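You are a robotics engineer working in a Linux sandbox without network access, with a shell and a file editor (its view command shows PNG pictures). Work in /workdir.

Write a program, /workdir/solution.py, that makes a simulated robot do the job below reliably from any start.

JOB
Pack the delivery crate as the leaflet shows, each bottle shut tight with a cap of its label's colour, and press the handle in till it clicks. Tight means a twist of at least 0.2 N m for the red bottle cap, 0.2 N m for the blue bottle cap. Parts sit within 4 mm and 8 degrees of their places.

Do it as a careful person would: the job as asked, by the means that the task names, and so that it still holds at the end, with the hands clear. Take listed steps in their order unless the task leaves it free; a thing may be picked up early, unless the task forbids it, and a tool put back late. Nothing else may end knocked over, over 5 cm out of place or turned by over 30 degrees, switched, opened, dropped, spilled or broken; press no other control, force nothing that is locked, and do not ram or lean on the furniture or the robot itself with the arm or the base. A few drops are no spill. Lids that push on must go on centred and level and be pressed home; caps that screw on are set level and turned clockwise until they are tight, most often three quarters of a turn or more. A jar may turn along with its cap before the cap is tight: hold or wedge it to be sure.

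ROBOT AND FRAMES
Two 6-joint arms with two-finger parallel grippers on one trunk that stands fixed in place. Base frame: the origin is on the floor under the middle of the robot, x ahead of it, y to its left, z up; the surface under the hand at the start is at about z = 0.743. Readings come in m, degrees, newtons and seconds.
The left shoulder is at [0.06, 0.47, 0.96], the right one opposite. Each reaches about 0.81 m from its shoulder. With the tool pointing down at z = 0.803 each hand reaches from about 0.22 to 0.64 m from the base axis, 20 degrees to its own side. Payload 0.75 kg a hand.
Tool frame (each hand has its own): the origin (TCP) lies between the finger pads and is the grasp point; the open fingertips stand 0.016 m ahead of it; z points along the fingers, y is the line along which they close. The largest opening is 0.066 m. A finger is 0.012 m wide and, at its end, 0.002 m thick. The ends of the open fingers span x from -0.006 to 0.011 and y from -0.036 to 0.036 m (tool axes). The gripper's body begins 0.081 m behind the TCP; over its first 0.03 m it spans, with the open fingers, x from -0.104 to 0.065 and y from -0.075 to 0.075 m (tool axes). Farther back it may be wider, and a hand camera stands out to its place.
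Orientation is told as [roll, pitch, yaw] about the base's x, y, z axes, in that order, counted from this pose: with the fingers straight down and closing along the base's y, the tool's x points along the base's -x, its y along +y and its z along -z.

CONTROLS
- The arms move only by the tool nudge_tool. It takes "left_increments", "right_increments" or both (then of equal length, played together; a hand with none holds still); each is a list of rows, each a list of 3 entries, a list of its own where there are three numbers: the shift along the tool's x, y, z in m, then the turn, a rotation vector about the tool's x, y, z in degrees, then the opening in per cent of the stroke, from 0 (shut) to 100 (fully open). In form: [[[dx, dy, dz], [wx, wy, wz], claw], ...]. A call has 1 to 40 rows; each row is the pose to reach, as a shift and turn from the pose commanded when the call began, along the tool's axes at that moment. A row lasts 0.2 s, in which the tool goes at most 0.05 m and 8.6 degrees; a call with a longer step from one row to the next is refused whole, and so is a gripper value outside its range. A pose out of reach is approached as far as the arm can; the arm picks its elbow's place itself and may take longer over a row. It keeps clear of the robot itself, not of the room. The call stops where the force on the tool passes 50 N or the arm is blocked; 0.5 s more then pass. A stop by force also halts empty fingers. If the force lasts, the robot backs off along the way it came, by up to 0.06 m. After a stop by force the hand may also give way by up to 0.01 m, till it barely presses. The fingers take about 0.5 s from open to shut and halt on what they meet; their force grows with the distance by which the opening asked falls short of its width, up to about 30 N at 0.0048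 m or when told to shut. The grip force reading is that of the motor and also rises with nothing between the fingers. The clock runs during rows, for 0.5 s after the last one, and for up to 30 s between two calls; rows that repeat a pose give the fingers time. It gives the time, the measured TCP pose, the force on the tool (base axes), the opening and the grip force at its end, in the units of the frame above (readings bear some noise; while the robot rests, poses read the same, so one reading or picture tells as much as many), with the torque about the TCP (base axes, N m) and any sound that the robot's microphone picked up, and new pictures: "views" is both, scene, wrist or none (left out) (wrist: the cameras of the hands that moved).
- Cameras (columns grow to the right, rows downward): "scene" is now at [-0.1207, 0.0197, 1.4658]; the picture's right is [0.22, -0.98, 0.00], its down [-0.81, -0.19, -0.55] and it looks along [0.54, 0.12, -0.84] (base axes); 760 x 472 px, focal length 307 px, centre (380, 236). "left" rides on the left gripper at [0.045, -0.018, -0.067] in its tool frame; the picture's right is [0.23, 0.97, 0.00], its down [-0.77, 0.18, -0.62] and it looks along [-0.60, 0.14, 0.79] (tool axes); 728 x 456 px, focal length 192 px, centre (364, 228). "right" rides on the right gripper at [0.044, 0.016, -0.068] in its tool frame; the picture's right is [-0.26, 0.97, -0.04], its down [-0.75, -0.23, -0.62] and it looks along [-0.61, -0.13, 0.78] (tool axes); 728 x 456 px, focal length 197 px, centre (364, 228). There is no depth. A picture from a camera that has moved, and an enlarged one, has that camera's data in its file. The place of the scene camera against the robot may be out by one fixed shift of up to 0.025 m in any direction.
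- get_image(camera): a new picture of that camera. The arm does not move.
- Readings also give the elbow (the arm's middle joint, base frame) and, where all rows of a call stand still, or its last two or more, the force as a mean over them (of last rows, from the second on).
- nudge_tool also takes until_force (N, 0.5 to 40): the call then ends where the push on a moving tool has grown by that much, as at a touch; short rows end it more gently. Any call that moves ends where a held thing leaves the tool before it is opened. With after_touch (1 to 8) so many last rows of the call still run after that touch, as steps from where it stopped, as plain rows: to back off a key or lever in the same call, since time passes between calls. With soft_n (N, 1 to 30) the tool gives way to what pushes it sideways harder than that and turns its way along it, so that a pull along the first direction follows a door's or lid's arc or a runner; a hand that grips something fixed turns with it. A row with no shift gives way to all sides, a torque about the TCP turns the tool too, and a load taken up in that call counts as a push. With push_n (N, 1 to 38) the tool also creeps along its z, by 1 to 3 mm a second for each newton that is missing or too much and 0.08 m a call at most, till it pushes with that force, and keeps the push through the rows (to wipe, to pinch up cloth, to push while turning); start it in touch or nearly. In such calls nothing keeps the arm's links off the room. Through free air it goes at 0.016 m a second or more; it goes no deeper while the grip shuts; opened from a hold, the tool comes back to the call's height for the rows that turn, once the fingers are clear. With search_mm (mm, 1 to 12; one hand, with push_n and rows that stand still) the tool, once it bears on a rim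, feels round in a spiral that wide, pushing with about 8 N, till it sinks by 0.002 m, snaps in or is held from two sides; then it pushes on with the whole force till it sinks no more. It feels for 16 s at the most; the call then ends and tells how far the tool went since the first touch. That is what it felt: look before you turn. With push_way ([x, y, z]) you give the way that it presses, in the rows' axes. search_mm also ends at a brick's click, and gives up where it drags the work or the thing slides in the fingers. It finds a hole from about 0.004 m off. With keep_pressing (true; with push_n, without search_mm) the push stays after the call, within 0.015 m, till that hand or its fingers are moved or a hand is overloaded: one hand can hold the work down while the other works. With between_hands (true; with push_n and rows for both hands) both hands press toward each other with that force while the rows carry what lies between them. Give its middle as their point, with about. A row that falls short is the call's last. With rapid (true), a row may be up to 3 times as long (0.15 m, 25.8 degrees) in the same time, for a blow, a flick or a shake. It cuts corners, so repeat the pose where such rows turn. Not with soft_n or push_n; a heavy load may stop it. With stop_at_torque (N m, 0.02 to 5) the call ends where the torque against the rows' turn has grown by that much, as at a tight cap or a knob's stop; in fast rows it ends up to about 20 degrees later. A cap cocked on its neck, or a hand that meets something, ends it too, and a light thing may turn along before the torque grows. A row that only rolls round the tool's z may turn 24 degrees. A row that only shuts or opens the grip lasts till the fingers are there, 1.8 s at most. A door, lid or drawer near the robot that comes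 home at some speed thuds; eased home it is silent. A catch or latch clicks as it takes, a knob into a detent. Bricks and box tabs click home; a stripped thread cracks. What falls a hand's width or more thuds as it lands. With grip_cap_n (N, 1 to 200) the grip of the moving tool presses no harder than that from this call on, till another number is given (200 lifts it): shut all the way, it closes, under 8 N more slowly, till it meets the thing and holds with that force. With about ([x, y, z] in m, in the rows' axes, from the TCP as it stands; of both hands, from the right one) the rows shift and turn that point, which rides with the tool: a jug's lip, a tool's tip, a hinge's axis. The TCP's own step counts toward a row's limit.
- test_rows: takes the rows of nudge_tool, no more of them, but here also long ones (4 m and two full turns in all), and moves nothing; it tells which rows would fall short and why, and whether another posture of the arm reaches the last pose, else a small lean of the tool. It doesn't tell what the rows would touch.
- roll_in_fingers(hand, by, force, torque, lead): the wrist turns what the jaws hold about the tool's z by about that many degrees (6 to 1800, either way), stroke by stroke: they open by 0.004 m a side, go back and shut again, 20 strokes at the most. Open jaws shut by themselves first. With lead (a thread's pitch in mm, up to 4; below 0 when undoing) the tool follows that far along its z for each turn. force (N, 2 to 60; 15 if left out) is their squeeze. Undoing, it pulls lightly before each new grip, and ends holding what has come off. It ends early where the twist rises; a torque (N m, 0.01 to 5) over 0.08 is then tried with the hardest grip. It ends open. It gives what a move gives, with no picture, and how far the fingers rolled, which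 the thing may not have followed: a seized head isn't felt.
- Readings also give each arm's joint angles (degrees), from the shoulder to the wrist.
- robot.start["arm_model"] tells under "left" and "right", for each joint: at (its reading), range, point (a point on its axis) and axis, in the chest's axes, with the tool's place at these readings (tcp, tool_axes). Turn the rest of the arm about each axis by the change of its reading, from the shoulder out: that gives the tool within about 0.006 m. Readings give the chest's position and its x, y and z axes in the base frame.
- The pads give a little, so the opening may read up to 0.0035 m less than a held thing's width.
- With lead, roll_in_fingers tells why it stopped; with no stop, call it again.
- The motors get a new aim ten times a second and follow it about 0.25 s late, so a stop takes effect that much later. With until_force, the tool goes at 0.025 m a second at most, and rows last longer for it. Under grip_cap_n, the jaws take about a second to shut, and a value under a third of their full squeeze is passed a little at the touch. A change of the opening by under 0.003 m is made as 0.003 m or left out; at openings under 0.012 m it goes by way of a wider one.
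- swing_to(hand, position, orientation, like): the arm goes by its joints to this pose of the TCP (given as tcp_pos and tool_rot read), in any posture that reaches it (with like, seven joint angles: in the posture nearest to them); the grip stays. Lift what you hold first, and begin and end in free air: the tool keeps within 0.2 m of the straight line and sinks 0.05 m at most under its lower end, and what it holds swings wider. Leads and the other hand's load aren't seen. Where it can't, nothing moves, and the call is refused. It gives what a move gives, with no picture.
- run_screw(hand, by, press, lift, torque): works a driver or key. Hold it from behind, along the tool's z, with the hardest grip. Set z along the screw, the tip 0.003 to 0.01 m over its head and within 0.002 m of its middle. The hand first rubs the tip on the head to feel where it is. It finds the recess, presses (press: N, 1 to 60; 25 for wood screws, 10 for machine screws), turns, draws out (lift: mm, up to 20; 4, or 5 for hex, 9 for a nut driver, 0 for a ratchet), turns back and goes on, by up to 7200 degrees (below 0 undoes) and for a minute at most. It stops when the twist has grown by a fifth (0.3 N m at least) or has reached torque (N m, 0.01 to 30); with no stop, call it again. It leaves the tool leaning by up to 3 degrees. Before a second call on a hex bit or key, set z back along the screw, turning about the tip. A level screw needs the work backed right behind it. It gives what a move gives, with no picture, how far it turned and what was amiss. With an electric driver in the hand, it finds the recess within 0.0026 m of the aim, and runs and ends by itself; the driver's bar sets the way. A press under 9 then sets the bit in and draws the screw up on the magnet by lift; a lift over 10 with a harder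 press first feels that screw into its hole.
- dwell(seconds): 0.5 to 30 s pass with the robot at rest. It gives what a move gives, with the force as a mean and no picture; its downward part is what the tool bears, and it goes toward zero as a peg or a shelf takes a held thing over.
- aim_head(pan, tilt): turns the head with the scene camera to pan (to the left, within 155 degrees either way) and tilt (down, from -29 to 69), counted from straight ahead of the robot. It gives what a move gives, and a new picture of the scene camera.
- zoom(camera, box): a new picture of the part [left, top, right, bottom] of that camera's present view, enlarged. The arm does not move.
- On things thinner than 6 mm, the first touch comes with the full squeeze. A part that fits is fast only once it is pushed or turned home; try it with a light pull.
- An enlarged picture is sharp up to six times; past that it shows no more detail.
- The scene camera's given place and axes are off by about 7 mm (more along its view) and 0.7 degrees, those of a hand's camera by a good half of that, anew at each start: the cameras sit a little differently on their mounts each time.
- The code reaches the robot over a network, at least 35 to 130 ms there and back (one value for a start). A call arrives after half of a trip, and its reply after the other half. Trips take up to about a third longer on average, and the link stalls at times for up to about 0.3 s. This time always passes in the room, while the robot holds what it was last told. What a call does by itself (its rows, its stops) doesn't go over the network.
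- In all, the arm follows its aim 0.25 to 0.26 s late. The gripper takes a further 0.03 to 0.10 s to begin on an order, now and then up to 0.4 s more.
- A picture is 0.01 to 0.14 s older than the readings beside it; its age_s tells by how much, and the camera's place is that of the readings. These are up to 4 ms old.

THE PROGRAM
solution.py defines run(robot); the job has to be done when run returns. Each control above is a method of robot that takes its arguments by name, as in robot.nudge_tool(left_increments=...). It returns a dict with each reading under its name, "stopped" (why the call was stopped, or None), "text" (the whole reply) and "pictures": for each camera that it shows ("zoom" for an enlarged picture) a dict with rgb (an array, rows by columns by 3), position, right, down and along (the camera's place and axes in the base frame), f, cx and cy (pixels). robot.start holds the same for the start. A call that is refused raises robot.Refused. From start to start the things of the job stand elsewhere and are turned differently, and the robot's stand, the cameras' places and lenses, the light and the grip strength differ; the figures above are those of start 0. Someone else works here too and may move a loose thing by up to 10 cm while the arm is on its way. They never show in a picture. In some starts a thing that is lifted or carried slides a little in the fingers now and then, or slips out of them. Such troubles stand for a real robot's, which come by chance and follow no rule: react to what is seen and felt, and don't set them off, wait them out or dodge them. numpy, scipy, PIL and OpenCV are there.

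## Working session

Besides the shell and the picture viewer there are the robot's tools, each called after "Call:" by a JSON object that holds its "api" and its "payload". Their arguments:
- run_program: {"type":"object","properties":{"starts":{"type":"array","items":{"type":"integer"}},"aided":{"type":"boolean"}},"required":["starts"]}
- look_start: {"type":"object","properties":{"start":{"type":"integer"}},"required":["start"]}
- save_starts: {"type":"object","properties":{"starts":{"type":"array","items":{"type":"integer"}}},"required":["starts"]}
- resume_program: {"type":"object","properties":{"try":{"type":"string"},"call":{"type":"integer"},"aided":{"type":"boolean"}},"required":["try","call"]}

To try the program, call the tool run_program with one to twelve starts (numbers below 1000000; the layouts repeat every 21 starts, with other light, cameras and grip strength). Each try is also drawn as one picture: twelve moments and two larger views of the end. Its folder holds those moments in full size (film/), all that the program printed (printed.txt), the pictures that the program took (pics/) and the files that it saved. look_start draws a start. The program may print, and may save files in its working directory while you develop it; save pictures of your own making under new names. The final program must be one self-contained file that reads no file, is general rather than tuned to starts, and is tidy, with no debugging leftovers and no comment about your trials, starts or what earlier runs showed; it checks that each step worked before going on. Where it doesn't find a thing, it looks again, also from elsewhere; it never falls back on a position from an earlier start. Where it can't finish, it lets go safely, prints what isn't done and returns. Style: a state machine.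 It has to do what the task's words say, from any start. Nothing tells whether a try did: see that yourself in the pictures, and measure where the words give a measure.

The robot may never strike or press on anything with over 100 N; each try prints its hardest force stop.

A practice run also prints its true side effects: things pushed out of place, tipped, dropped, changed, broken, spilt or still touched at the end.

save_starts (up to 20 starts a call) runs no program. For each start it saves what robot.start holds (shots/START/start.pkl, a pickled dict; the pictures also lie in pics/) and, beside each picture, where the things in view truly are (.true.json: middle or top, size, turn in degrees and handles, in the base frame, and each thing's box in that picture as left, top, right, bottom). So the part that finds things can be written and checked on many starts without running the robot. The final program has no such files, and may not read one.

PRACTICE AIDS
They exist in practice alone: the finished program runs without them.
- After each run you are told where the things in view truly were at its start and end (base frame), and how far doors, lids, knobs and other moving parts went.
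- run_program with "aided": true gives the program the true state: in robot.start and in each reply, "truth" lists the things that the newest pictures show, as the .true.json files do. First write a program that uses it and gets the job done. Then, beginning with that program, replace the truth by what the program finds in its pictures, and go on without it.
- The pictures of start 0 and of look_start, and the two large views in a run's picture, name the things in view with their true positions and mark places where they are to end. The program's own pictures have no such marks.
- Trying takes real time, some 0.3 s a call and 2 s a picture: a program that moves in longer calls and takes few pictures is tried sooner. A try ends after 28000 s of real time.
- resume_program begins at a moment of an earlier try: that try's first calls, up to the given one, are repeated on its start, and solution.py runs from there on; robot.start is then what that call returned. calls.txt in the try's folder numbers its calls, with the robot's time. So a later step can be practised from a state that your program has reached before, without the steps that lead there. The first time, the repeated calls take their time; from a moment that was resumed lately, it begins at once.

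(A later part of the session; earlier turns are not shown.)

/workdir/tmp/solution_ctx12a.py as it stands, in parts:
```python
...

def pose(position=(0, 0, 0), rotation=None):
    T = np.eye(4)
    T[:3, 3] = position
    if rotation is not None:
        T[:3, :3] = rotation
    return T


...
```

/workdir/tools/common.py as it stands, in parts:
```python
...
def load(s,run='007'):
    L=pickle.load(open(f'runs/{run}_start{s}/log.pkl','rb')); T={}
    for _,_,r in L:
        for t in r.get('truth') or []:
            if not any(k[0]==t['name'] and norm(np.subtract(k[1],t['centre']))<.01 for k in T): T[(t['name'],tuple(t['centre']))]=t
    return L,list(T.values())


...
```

View /workdir/tmp/q1.png

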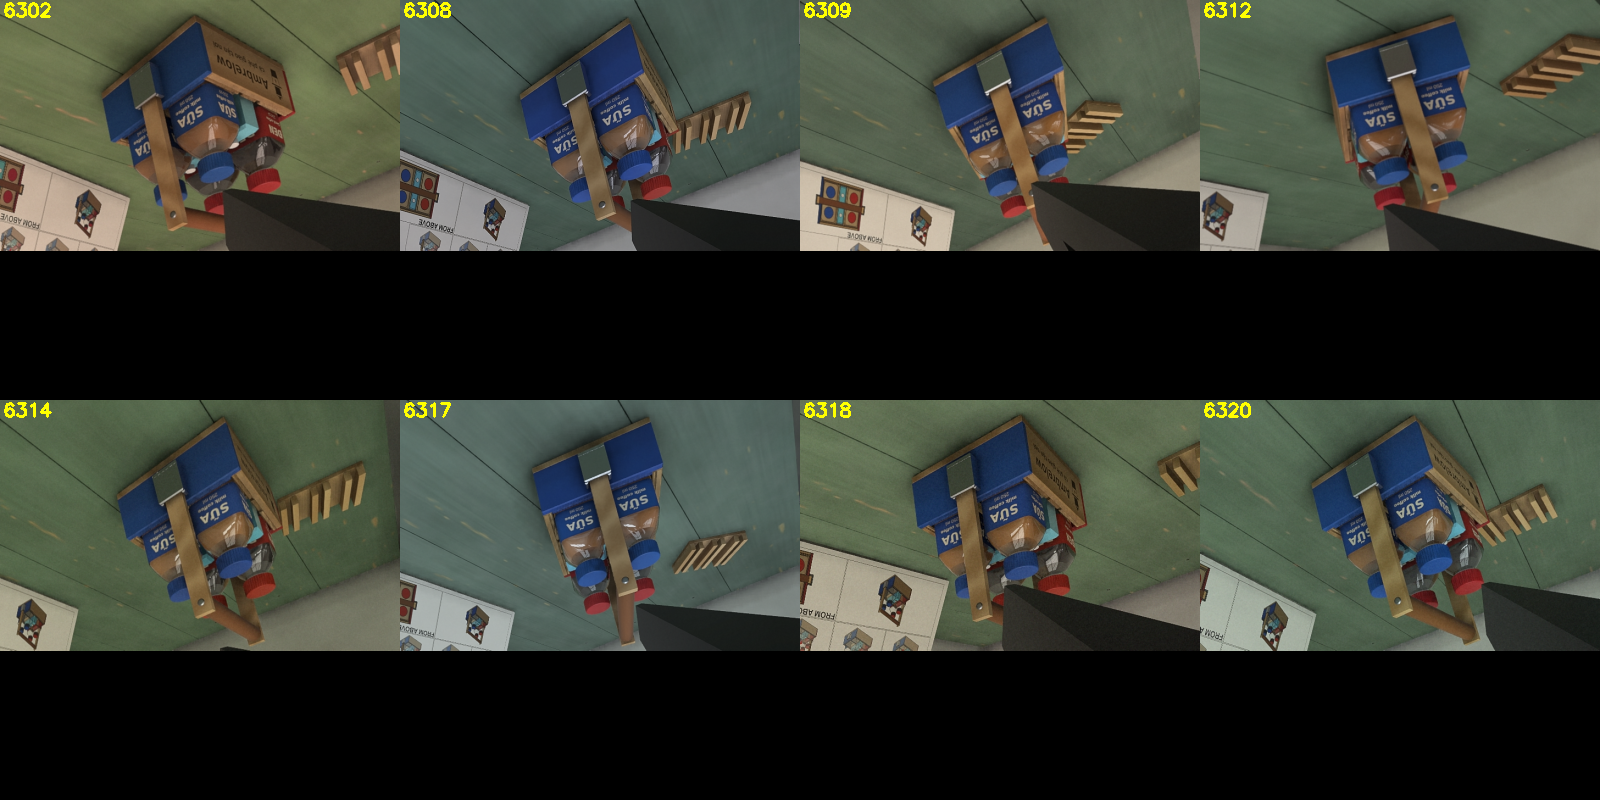

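```bash
cd /workdir && cat runs/054_start6317/printed.txt | cut -c1-200; rm -rf runs/*/pics; md5sum solution.py
```

```text
bring: the left arm was stopped: stopped in row 4 (left hand): the held thing left the tool; the commanded pose is now the measured one
the red cap is tight at 0.69 N m
the blue cap is tight at 0.75 N m
the blue cap is tight at 0.51 N m
the red cap is tight at 0.57 N m
the handle has clicked in
the crate is packed
82df35f0a860056e8f76bf95ecf6a640  solution.py
```

Call:
{"api": "run_program", "payload": {"starts": [6300,6301,6303,6304,6305,6306,6307,6310]}}

```text
start 6300: the simulator could not run this start; take another

start 6301: the simulator could not run this start; take another

start 6303: the simulator could not run this start; take another

start 6304: the simulator could not run this start; take another

start 6305: the simulator could not run this start; take another

start 6306: the simulator could not run this start; take another

start 6307: the simulator could not run this start; take another

start 6310: the simulator could not run this start; take another
```

```bash
cd /workdir; ls runs | tail -10; for d in runs/055*; do echo $d; ls $d; tail -2 $d/calls.txt 2>/dev/null | cut -c1-200; cat $d/printed.txt 2>/dev/null | cut -c1-200; done; free -m; df -h . /tmp | tail -2; ps aux --sort=-%mem | head -5 | cut -c1-200; uptime
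```

```text
054_start6318
054_start6320
055_start6300
055_start6301
055_start6303
055_start6304
055_start6305
055_start6306
055_start6307
055_start6310
runs/055_start6300
pics
printed.txt
solution.py
runs/055_start6301
pics
printed.txt
solution.py
runs/055_start6303
pics
printed.txt
solution.py
runs/055_start6304
pics
printed.txt
solution.py
runs/055_start6305
pics
printed.txt
solution.py
runs/055_start6306
pics
printed.txt
solution.py
runs/055_start6307
pics
printed.txt
solution.py
runs/055_start6310
pics
printed.txt
solution.py
enter: the short divider cannot be put there as it lies in the fingers
               total        used        free      shared  buff/cache   available
Mem:            3983         362        3427          13         439        3621
Swap:              0           0           0
/dev/vda        252G   26G   56G  32% /
/dev/vda        252G   26G   56G  32% /
USER       PID %CPU %MEM    VSZ   RSS TTY      STAT START   TIME COMMAND
root         1  1.6  0.3  64956 13008 ?        S<Ll 19:12   1:37 /process_api --firecracker-init --addr 0.0.0.0:2024 --max-ws-buffer-size 32768 --block-local-connections --log-vsock-port 5002 --contro
agent     7070  0.0  0.1   5652  4668 ?        Ss   19:25   0:00 bash /dev/fd/3
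agent     8263  0.0  0.1   7112  4228 ?        R    20:53   0:00 ps aux --sort=-%mem
 20:53:33 up  1:41,  0 users,  load average: 0.60, 3.19, 3.07
```

```bash
cd /workdir && for d in runs/055*; do echo $d $(ls $d/pics | wc -l) $(ls -t --time-style=full-iso -l $d/pics | sed -n 2p | awk '{print $7,$9}'); done
```

```text
runs/055_start6300 260 00:00:00.000000000 000_left.json
runs/055_start6301 166 00:00:00.000000000 000_left.json
runs/055_start6303 182 00:00:00.000000000 000_left.json
runs/055_start6304 168 00:00:00.000000000 000_left.json
runs/055_start6305 186 00:00:00.000000000 000_left.json
runs/055_start6306 184 00:00:00.000000000 000_left.json
runs/055_start6307 180 00:00:00.000000000 000_left.json
runs/055_start6310 220 00:00:00.000000000 000_left.json
```

Call:
{"api": "run_program", "payload": {"starts": [7350,7351,7353,7354,7355,7356,7357,7360]}}

```text
start 7350: the program ran to its end; ended at 1254 s after 1080 calls; force stops 0; side effects: none; picture: runs/056_start7350/film.png
truly, at the start (base frame, m): long divider middle [0.394, 0.233, 0.775], turned -102.0 degrees; short divider middle [0.354, 0.241, 0.775], turned 78.0 degrees; ice pack middle [0.482, 0.371, 0.792], turned -169.0 degrees; short divider middle [0.314, 0.249, 0.775], turned -102.0 degrees; ice pack middle [0.618, 0.081, 0.792], turned -132.0 degrees; black coffee bottle middle [0.655, 0.202, 0.814], turned -157.0 degrees; black coffee bottle middle [0.603, 0.273, 0.814], turned -136.0 degrees; milk coffee bottle middle [0.663, -0.086, 0.814], turned 57.0 degrees; milk coffee bottle middle [0.534, -0.224, 0.814], turned 103.0 degrees; red bottle cap middle [0.541, 0.193, 0.752], turned -50.0 degrees; red bottle cap middle [0.357, 0.447, 0.752], turned -148.0 degrees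; blue bottle cap middle [0.37, -0.092, 0.752], turned -2.0 degrees; blue bottle cap middle [0.345, -0.036, 0.752], turned -106.0 degrees; carrying handle middle [0.393, -0.231, 0.754], turned -95.0 degrees; delivery crate middle [0.481, 0.056, 0.777], turned -91.0 degrees; slotted stand middle [0.354, 0.241, 0.754], turned -102.0 degrees
truly, at the end (base frame, m): long divider middle [0.481, 0.056, 0.779], turned -92.0 degrees; short divider middle [0.48, 0.039, 0.779], turned -2.0 degrees; ice pack middle [0.512, 0.055, 0.803], turned -92.0 degrees; short divider middle [0.481, 0.073, 0.779], turned 178.0 degrees; ice pack middle [0.449, 0.057, 0.803], turned -92.0 degrees; black coffee bottle middle [0.451, 0.106, 0.824], turned 174.0 degrees; black coffee bottle middle [0.514, 0.104, 0.824], turned 176.0 degrees; milk coffee bottle middle [0.446, 0.009, 0.824], turned 87.0 degrees; milk coffee bottle middle [0.511, 0.006, 0.824], turned 86.0 degrees; red bottle cap middle [0.514, 0.104, 0.889], turned -74.0 degrees; red bottle cap middle [0.451, 0.106, 0.889], turned -171.0 degrees; blue bottle cap middle [0.446, 0.009, 0.889], turned -114.0 degrees; blue bottle cap middle [0.511, 0.006, 0.889], turned 170.0 degrees; carrying handle middle [0.481, 0.056, 0.86], turned 87.0 degrees; blue drip filter middle [0.316, -0.397, 0.773], turned -96.0 degrees; red drip filter middle [0.436, -0.393, 0.773], turned -91.0 degrees
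the blue cap is tight at 1.30 N m
the blue cap is tight at 1.27 N m
the red cap is tight at 0.61 N m
grasp: the fingers missed the red cap
the red cap is tight at 0.98 N m
the handle has clicked in
the crate is packed

start 7351: the program ran to its end; ended at 1255 s after 1092 calls; force stops 0; side effects: none; picture: runs/056_start7351/film.png
truly, at the start (base frame, m): long divider middle [0.448, 0.368, 0.777], turned 105.0 degrees; short divider middle [0.406, 0.357, 0.777], turned 105.0 degrees; ice pack middle [0.597, -0.172, 0.795], turned 27.0 degrees; short divider middle [0.364, 0.346, 0.777], turned 105.0 degrees; ice pack middle [0.555, -0.292, 0.795], turned 161.0 degrees; black coffee bottle middle [0.671, 0.17, 0.818], turned 15.0 degrees; black coffee bottle middle [0.681, -0.125, 0.818], turned -81.0 degrees; milk coffee bottle middle [0.653, 0.02, 0.818], turned 153.0 degrees; milk coffee bottle middle [0.612, 0.342, 0.818], turned 130.0 degrees; red bottle cap middle [0.336, 0.035, 0.753], turned 28.0 degrees; red bottle cap middle [0.388, 0.237, 0.753], turned 63.0 degrees; blue bottle cap middle [0.289, -0.184, 0.753], turned -21.0 degrees; blue bottle cap middle [0.538, 0.219, 0.753], turned 165.0 degrees; carrying handle middle [0.425, -0.2, 0.754], turned -89.0 degrees; locking peg middle [0.375, -0.585, 0.753], turned -123.0 degrees; blue filter lid middle [0.457, -0.52, 0.758], turned -69.0 degrees
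truly, at the end (base frame, m): long divider middle [0.482, 0.065, 0.781], turned 102.0 degrees; short divider middle [0.486, 0.048, 0.781], turned 12.0 degrees; ice pack middle [0.449, 0.058, 0.806], turned -78.0 degrees; short divider middle [0.478, 0.083, 0.781], turned 12.0 degrees; ice pack middle [0.515, 0.073, 0.806], turned 102.0 degrees; black coffee bottle middle [0.504, 0.123, 0.829], turned 10.0 degrees; black coffee bottle middle [0.44, 0.108, 0.829], turned -78.0 degrees; milk coffee bottle middle [0.459, 0.008, 0.829], turned -170.0 degrees; milk coffee bottle middle [0.525, 0.022, 0.829], turned 100.0 degrees; red bottle cap middle [0.504, 0.123, 0.897], turned -50.0 degrees; red bottle cap middle [0.44, 0.108, 0.897], turned -61.0 degrees; blue bottle cap middle [0.459, 0.008, 0.897], turned 139.0 degrees; blue bottle cap middle [0.525, 0.022, 0.897], turned 100.0 degrees; carrying handle middle [0.482, 0.066, 0.866], turned 102.0 degrees; blue drip filter middle [0.311, -0.398, 0.774], turned -112.0 degrees; red drip filter middle [0.463, -0.378, 0.774], turned -67.0 degrees
the blue cap is tight at 0.82 N m
the blue cap is tight at 0.50 N m
the red cap is tight at 0.64 N m
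the red cap is tight at 1.39 N m
the handle has clicked in
the crate is packed

start 7353: the program ran to its end; ended at 1080 s after 947 calls; force stops 0; side effects: none; picture: runs/056_start7353/film.png
truly, at the start (base frame, m): long divider middle [0.355, 0.293, 0.77], turned 79.0 degrees; short divider middle [0.317, 0.301, 0.77], turned 79.0 degrees; ice pack middle [0.47, 0.313, 0.787], turned -149.0 degrees; short divider middle [0.278, 0.309, 0.77], turned -101.0 degrees; ice pack middle [0.527, 0.448, 0.787], turned 4.0 degrees; black coffee bottle middle [0.463, -0.052, 0.808], turned -69.0 degrees; black coffee bottle middle [0.615, -0.177, 0.808], turned 80.0 degrees; milk coffee bottle middle [0.309, 0.004, 0.808], turned -90.0 degrees; milk coffee bottle middle [0.595, 0.062, 0.808], turned 12.0 degrees; red bottle cap middle [0.246, -0.008, 0.748], turned -90.0 degrees; red bottle cap middle [0.252, 0.063, 0.748], turned -83.0 degrees; blue bottle cap middle [0.266, 0.194, 0.748], turned -89.0 degrees; blue bottle cap middle [0.406, 0.389, 0.748], turned -165.0 degrees; carrying handle middle [0.312, -0.161, 0.75], turned -92.0 degrees; slotted stand middle [0.317, 0.301, 0.75], turned -101.0 degrees; delivery crate middle [0.46, 0.152, 0.772], turned -43.0 degrees
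truly, at the end (base frame, m): short divider middle [0.472, 0.141, 0.774], turned -133.0 degrees; ice pack middle [0.481, 0.175, 0.797], turned -43.0 degrees; ice pack middle [0.44, 0.13, 0.797], turned 137.0 degrees; black coffee bottle middle [0.446, 0.208, 0.818], turned -133.0 degrees; black coffee bottle middle [0.404, 0.162, 0.818], turned 134.0 degrees; milk coffee bottle middle [0.516, 0.143, 0.818], turned -45.0 degrees; milk coffee bottle middle [0.474, 0.098, 0.818], turned 45.0 degrees; red bottle cap middle [0.404, 0.162, 0.881], turned -150.0 degrees; red bottle cap middle [0.446, 0.208, 0.881], turned -124.0 degrees; blue bottle cap middle [0.474, 0.098, 0.881], turned -27.0 degrees; blue bottle cap middle [0.516, 0.143, 0.881], turned 32.0 degrees; carrying handle middle [0.46, 0.152, 0.852], turned 137.0 degrees; red drip filter middle [0.388, -0.344, 0.771], turned -89.0 degrees; blue drip filter middle [0.248, -0.362, 0.771], turned -94.0 degrees; gold filter lid middle [0.3, -0.446, 0.754], turned -89.0 degrees; blue filter lid middle [0.413, -0.445, 0.754], turned -62.0 degrees
the blue cap is tight at 1.03 N m
the blue cap is tight at 0.92 N m
the red cap is tight at 0.80 N m
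the red cap is tight at 0.75 N m
the handle has clicked in
the crate is packed

start 7354: the program ran to its end; ended at 1232 s after 1117 calls; force stops 0; side effects: none; picture: runs/056_start7354/film.png
truly, at the start (base frame, m): long divider middle [0.424, 0.323, 0.76], turned 70.0 degrees; short divider middle [0.388, 0.336, 0.76], turned 70.0 degrees; ice pack middle [0.502, 0.262, 0.776], turned 41.0 degrees; short divider middle [0.352, 0.349, 0.76], turned 70.0 degrees; ice pack middle [0.284, 0.052, 0.776], turned -94.0 degrees; black coffee bottle middle [0.608, 0.093, 0.796], turned -150.0 degrees; black coffee bottle middle [0.565, -0.094, 0.796], turned -27.0 degrees; milk coffee bottle middle [0.545, -0.251, 0.796], turned -129.0 degrees; milk coffee bottle middle [0.51, 0.376, 0.796], turned -178.0 degrees; red bottle cap middle [0.303, 0.003, 0.739], turned 6.0 degrees; red bottle cap middle [0.348, 0.098, 0.739], turned -20.0 degrees; blue bottle cap middle [0.358, 0.236, 0.739], turned -92.0 degrees; blue bottle cap middle [0.55, -0.017, 0.739], turned -2.0 degrees; carrying handle middle [0.383, -0.224, 0.74], turned -97.0 degrees; slotted stand middle [0.388, 0.336, 0.74], turned -110.0 degrees; delivery crate middle [0.463, 0.086, 0.762], turned -113.0 degrees
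truly, at the end (base frame, m): ice pack middle [0.492, 0.074, 0.786], turned 67.0 degrees; ice pack middle [0.437, 0.098, 0.786], turned -113.0 degrees; black coffee bottle middle [0.509, 0.116, 0.806], turned -115.0 degrees; black coffee bottle middle [0.455, 0.14, 0.806], turned -27.0 degrees; milk coffee bottle middle [0.419, 0.056, 0.806], turned -26.0 degrees; milk coffee bottle middle [0.473, 0.032, 0.806], turned 155.0 degrees; red bottle cap middle [0.455, 0.14, 0.866], turned -105.0 degrees; red bottle cap middle [0.509, 0.116, 0.866], turned 154.0 degrees; blue bottle cap middle [0.473, 0.032, 0.866], turned 23.0 degrees; blue bottle cap middle [0.419, 0.056, 0.866], turned -159.0 degrees; carrying handle middle [0.464, 0.086, 0.839], turned 67.0 degrees; red drip filter middle [0.383, -0.38, 0.758], turned -94.0 degrees; blue drip filter middle [0.259, -0.371, 0.758], turned -85.0 degrees; slotted stand middle [0.385, 0.338, 0.74], turned -109.0 degrees; gold filter lid middle [0.266, -0.471, 0.745], turned -88.0 degrees; blue filter lid middle [0.388, -0.491, 0.745], turned -87.0 degrees
the blue cap is tight at 0.59 N m
the red cap is tight at 0.51 N m
the blue cap is tight at 0.54 N m
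the red cap is tight at 0.48 N m
the handle has clicked in
the crate is packed

start 7355: the program ran to its end; ended at 1293 s after 1073 calls; force stops 0; side effects: none; picture: runs/056_start7355/film.png
truly, at the start (base frame, m): long divider middle [0.379, 0.267, 0.764], turned 85.0 degrees; short divider middle [0.337, 0.271, 0.764], turned 85.0 degrees; ice pack middle [0.589, 0.318, 0.782], turned -164.0 degrees; short divider middle [0.314, 0.27, 0.764], turned 88.0 degrees; ice pack middle [0.564, -0.221, 0.782], turned -56.0 degrees; black coffee bottle middle [0.585, 0.203, 0.804], turned 44.0 degrees; black coffee bottle middle [0.534, -0.327, 0.804], turned -178.0 degrees; milk coffee bottle middle [0.566, -0.117, 0.804], turned -174.0 degrees; milk coffee bottle middle [0.573, 0.016, 0.804], turned -156.0 degrees; red bottle cap middle [0.314, 0.109, 0.741], turned -34.0 degrees; red bottle cap middle [0.313, -0.03, 0.741], turned 25.0 degrees; blue bottle cap middle [0.488, 0.183, 0.741], turned 7.0 degrees; blue bottle cap middle [0.28, 0.155, 0.741], turned -165.0 degrees; carrying handle middle [0.326, -0.205, 0.742], turned -95.0 degrees; delivery crate middle [0.439, 0.031, 0.767], turned -95.0 degrees; slotted stand middle [0.337, 0.271, 0.742], turned -95.0 degrees
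truly, at the end (base frame, m): short divider middle [0.437, 0.013, 0.769], turned 174.0 degrees; ice pack middle [0.472, 0.027, 0.793], turned -96.0 degrees; short divider middle [0.44, 0.048, 0.769], turned -6.0 degrees; ice pack middle [0.407, 0.035, 0.793], turned -96.0 degrees; black coffee bottle middle [0.477, 0.077, 0.815], turned -8.0 degrees; black coffee bottle middle [0.412, 0.084, 0.815], turned -99.0 degrees; milk coffee bottle middle [0.466, -0.023, 0.815], turned 172.0 degrees; milk coffee bottle middle [0.401, -0.016, 0.815], turned 171.0 degrees; red bottle cap middle [0.477, 0.077, 0.881], turned -77.0 degrees; red bottle cap middle [0.412, 0.084, 0.881], turned -35.0 degrees; blue bottle cap middle [0.466, -0.023, 0.881], turned -6.0 degrees; blue bottle cap middle [0.401, -0.016, 0.881], turned -120.0 degrees; carrying handle middle [0.439, 0.031, 0.851], turned 84.0 degrees; red drip filter middle [0.39, -0.404, 0.762], turned -72.0 degrees; blue drip filter middle [0.232, -0.365, 0.762], turned -120.0 degrees; slotted stand middle [0.335, 0.272, 0.742], turned -95.0 degrees
the blue cap is tight at 0.67 N m
the red cap is tight at 0.64 N m
the blue cap is tight at 0.60 N m
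the red cap is tight at 0.66 N m
the handle has clicked in
the crate is packed

start 7356: the program ran to its end; ended at 1099 s after 1016 calls; force stops 0; side effects: none; picture: runs/056_start7356/film.png
truly, at the start (base frame, m): long divider middle [0.387, 0.356, 0.771], turned 93.0 degrees; short divider middle [0.328, 0.36, 0.776], turned 86.0 degrees; ice pack middle [0.493, 0.32, 0.793], turned 40.0 degrees; short divider middle [0.29, 0.363, 0.776], turned 86.0 degrees; ice pack middle [0.325, 0.065, 0.793], turned 100.0 degrees; black coffee bottle middle [0.437, 0.485, 0.813], turned 156.0 degrees; black coffee bottle middle [0.512, -0.068, 0.813], turned -90.0 degrees; milk coffee bottle middle [0.606, -0.104, 0.813], turned -138.0 degrees; milk coffee bottle middle [0.572, 0.047, 0.813], turned -161.0 degrees; red bottle cap middle [0.62, 0.227, 0.755], turned -71.0 degrees; red bottle cap middle [0.329, 0.019, 0.755], turned -78.0 degrees; blue bottle cap middle [0.291, 0.195, 0.755], turned 73.0 degrees; blue bottle cap middle [0.318, 0.119, 0.755], turned -116.0 degrees; carrying handle middle [0.325, -0.13, 0.756], turned -92.0 degrees; delivery crate middle [0.462, 0.162, 0.778], turned -55.0 degrees; slotted stand middle [0.328, 0.36, 0.756], turned -94.0 degrees
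truly, at the end (base frame, m): ice pack middle [0.487, 0.174, 0.802], turned 119.0 degrees; ice pack middle [0.434, 0.145, 0.802], turned 119.0 degrees; black coffee bottle middle [0.464, 0.214, 0.822], turned 118.0 degrees; black coffee bottle middle [0.413, 0.184, 0.822], turned 29.0 degrees; milk coffee bottle middle [0.457, 0.105, 0.822], turned -152.0 degrees; milk coffee bottle middle [0.509, 0.134, 0.822], turned -152.0 degrees; red bottle cap middle [0.413, 0.184, 0.883], turned 151.0 degrees; red bottle cap middle [0.464, 0.214, 0.883], turned -173.0 degrees; blue bottle cap middle [0.457, 0.105, 0.883], turned 7.0 degrees; blue bottle cap middle [0.509, 0.134, 0.883], turned -166.0 degrees; carrying handle middle [0.46, 0.159, 0.856], turned 119.0 degrees; blue drip filter middle [0.275, -0.32, 0.778], turned -106.0 degrees; red drip filter middle [0.397, -0.295, 0.778], turned -104.0 degrees; gold filter lid middle [0.288, -0.437, 0.761], turned -126.0 degrees; slotted stand middle [0.326, 0.361, 0.756], turned -94.0 degrees; blue filter lid middle [0.413, -0.45, 0.761], turned -131.0 degrees
the blue cap is tight at 1.08 N m
the blue cap is tight at 1.08 N m
the red cap is tight at 1.03 N m
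the red cap is tight at 0.79 N m
the handle has clicked in
the crate is packed

start 7357: the program ran to its end; ended at 1225 s after 1110 calls; force stops 0; side effects: none; picture: runs/056_start7357/film.png
truly, at the start (base frame, m): long divider middle [0.375, 0.288, 0.772], turned -99.0 degrees; short divider middle [0.352, 0.283, 0.772], turned 79.0 degrees; ice pack middle [0.437, 0.152, 0.788], turned 104.0 degrees; short divider middle [0.313, 0.29, 0.772], turned 79.0 degrees; ice pack middle [0.615, 0.308, 0.788], turned -143.0 degrees; black coffee bottle middle [0.457, 0.307, 0.809], turned 104.0 degrees; black coffee bottle middle [0.575, 0.169, 0.809], turned 83.0 degrees; milk coffee bottle middle [0.641, -0.048, 0.809], turned 21.0 degrees; milk coffee bottle middle [0.659, -0.216, 0.809], turned 43.0 degrees; red bottle cap middle [0.294, 0.01, 0.75], turned -155.0 degrees; red bottle cap middle [0.26, -0.192, 0.75], turned 136.0 degrees; blue bottle cap middle [0.304, -0.081, 0.75], turned -134.0 degrees; blue bottle cap middle [0.355, 0.036, 0.75], turned 76.0 degrees; carrying handle middle [0.452, -0.262, 0.751], turned -86.0 degrees; delivery crate middle [0.475, -0.011, 0.774], turned -108.0 degrees; slotted stand middle [0.352, 0.283, 0.751], turned -101.0 degrees
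truly, at the end (base frame, m): ice pack middle [0.447, -0.002, 0.798], turned 72.0 degrees; ice pack middle [0.505, -0.021, 0.798], turned -108.0 degrees; black coffee bottle middle [0.461, 0.043, 0.819], turned 159.0 degrees; black coffee bottle middle [0.519, 0.024, 0.819], turned 70.0 degrees; milk coffee bottle middle [0.432, -0.046, 0.819], turned -21.0 degrees; milk coffee bottle middle [0.49, -0.065, 0.819], turned 70.0 degrees; red bottle cap middle [0.519, 0.024, 0.88], turned 140.0 degrees; red bottle cap middle [0.461, 0.043, 0.88], turned -128.0 degrees; blue bottle cap middle [0.49, -0.065, 0.88], turned 145.0 degrees; blue bottle cap middle [0.432, -0.046, 0.88], turned -70.0 degrees; carrying handle middle [0.475, -0.011, 0.852], turned 72.0 degrees; red drip filter middle [0.364, -0.452, 0.772], turned -56.0 degrees; blue drip filter middle [0.257, -0.403, 0.772], turned -106.0 degrees; gold filter lid middle [0.269, -0.506, 0.756], turned -87.0 degrees; slotted stand middle [0.351, 0.284, 0.751], turned -101.0 degrees; blue filter lid middle [0.384, -0.54, 0.756], turned -62.0 degrees
the red cap is tight at 0.70 N m
the red cap is tight at 0.55 N m
the blue cap is tight at 0.71 N m
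the blue cap is tight at 0.71 N m
the handle has clicked in
the crate is packed

start 7360: the program ran to its end; ended at 1437 s after 1289 calls; force stops 0; side effects: none; picture: runs/056_start7360/film.png
truly, at the start (base frame, m): long divider middle [0.411, 0.226, 0.764], turned 107.0 degrees; short divider middle [0.371, 0.214, 0.764], turned 107.0 degrees; ice pack middle [0.539, -0.299, 0.782], turned 54.0 degrees; short divider middle [0.331, 0.202, 0.764], turned 107.0 degrees; ice pack middle [0.66, -0.049, 0.782], turned -20.0 degrees; black coffee bottle middle [0.679, 0.199, 0.804], turned 3.0 degrees; black coffee bottle middle [0.655, -0.159, 0.804], turned -79.0 degrees; milk coffee bottle middle [0.656, -0.295, 0.804], turned 8.0 degrees; milk coffee bottle middle [0.527, 0.284, 0.804], turned -117.0 degrees; red bottle cap middle [0.517, 0.175, 0.74], turned -153.0 degrees; red bottle cap middle [0.324, 0.03, 0.74], turned -179.0 degrees; blue bottle cap middle [0.369, -0.098, 0.74], turned -91.0 degrees; blue bottle cap middle [0.51, -0.133, 0.74], turned 111.0 degrees; carrying handle middle [0.392, -0.264, 0.742], turned -85.0 degrees; slotted stand middle [0.371, 0.214, 0.742], turned -73.0 degrees; delivery crate middle [0.527, 0.017, 0.766], turned -117.0 degrees
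truly, at the end (base frame, m): ice pack middle [0.557, 0.004, 0.792], turned 63.0 degrees; ice pack middle [0.499, 0.032, 0.792], turned 63.0 degrees; black coffee bottle middle [0.521, 0.077, 0.814], turned -30.0 degrees; black coffee bottle middle [0.579, 0.048, 0.814], turned -119.0 degrees; milk coffee bottle middle [0.534, -0.041, 0.814], turned 61.0 degrees; milk coffee bottle middle [0.476, -0.012, 0.814], turned 150.0 degrees; red bottle cap middle [0.521, 0.077, 0.88], turned 49.0 degrees; red bottle cap middle [0.579, 0.048, 0.88], turned 100.0 degrees; blue bottle cap middle [0.534, -0.041, 0.88], turned -171.0 degrees; blue bottle cap middle [0.476, -0.012, 0.88], turned -79.0 degrees; carrying handle middle [0.527, 0.018, 0.85], turned 64.0 degrees; blue drip filter middle [0.337, -0.426, 0.76], turned -92.0 degrees; red drip filter middle [0.442, -0.43, 0.76], turned -92.0 degrees; gold filter lid middle [0.295, -0.542, 0.746], turned -145.0 degrees; slotted stand middle [0.37, 0.214, 0.742], turned -73.0 degrees; blue filter lid middle [0.467, -0.524, 0.746], turned -129.0 degrees
grasp: the left arm was stopped: stopped in row 7 (left hand): the held thing left the tool; the commanded pose is now the measured one
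the red cap is tight at 0.53 N m
the blue cap is tight at 0.77 N m
the blue cap is tight at 1.02 N m
the red cap is tight at 0.76 N m
the handle has clicked in
the crate is packed
```

```bash
cd /workdir
cat > tools/ends.py <<'E'
# last scene-camera zoom of each run
import sys,glob,cv2,json,numpy as np,os
out=sys.argv[1]; ims=[]
for d in sorted(x for p in sys.argv[2:] for x in glob.glob(f'/workdir/runs/{p}*')):
    z=sorted(glob.glob(d+'/pics/*_zoom.png'),key=lambda f:int(os.path.basename(f).split('_')[0]))
    def high(f):
        j=json.load(open(f[:-3]+'json')); p=j.get('position') or j.get('pos'); return p[2]>1.35
    f=next((f for f in z[::-1] if high(f)),z[-1])
    im=cv2.imread(f); s=480/im.shape[1]; im=cv2.resize(im,None,fx=s,fy=s,interpolation=cv2.INTER_AREA)
    im=cv2.copyMakeBorder(im,0,max(0,305-im.shape[0]),0,0,0)[:305]
    cv2.putText(im,d.split('start')[-1]+' '+os.path.basename(f),(3,16),0,0.6,(0,255,255),2); ims.append(im)
while len(ims)%3: ims.append(np.zeros_like(ims[0]))
cv2.imwrite(out,np.vstack([np.hstack(ims[i:i+3]) for i in range(0,len(ims),3)]))
E
python3 tools/ends.py tmp/q2.png 056_ || cat runs/056_start7350/pics/000_left.json; grep -n -i -E "left the tool|thud|crack" runs/056*/calls.txt runs/054*/calls.txt | cut -c1-250 | head -20; sed -n 300,303p runs/056_start7360/calls.txt | cut -c1-250
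```

```text
300 377.6 s zoom
301 377.7 s get_image
302 382.9 s nudge_tool
303 386.6 s nudge_tool
```

View /workdir/tmp/q2.png

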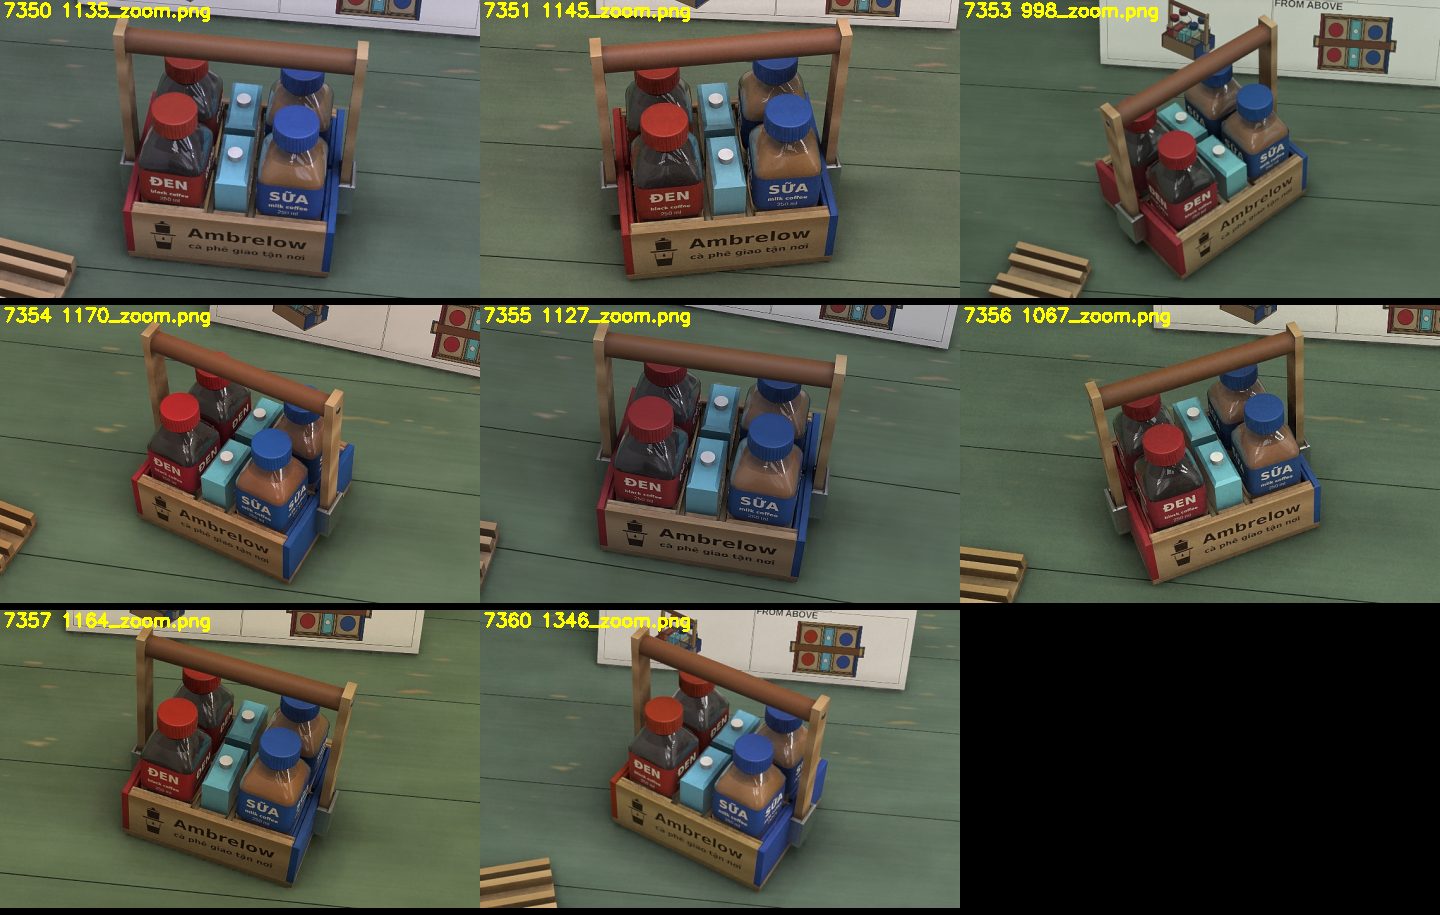

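```bash
cd /workdir && for d in runs/*; do [ "$d" != runs/056_start7360 ] && rm -rf $d/pics; done; md5sum solution.py
```

```text
82df35f0a860056e8f76bf95ecf6a640  solution.py
```

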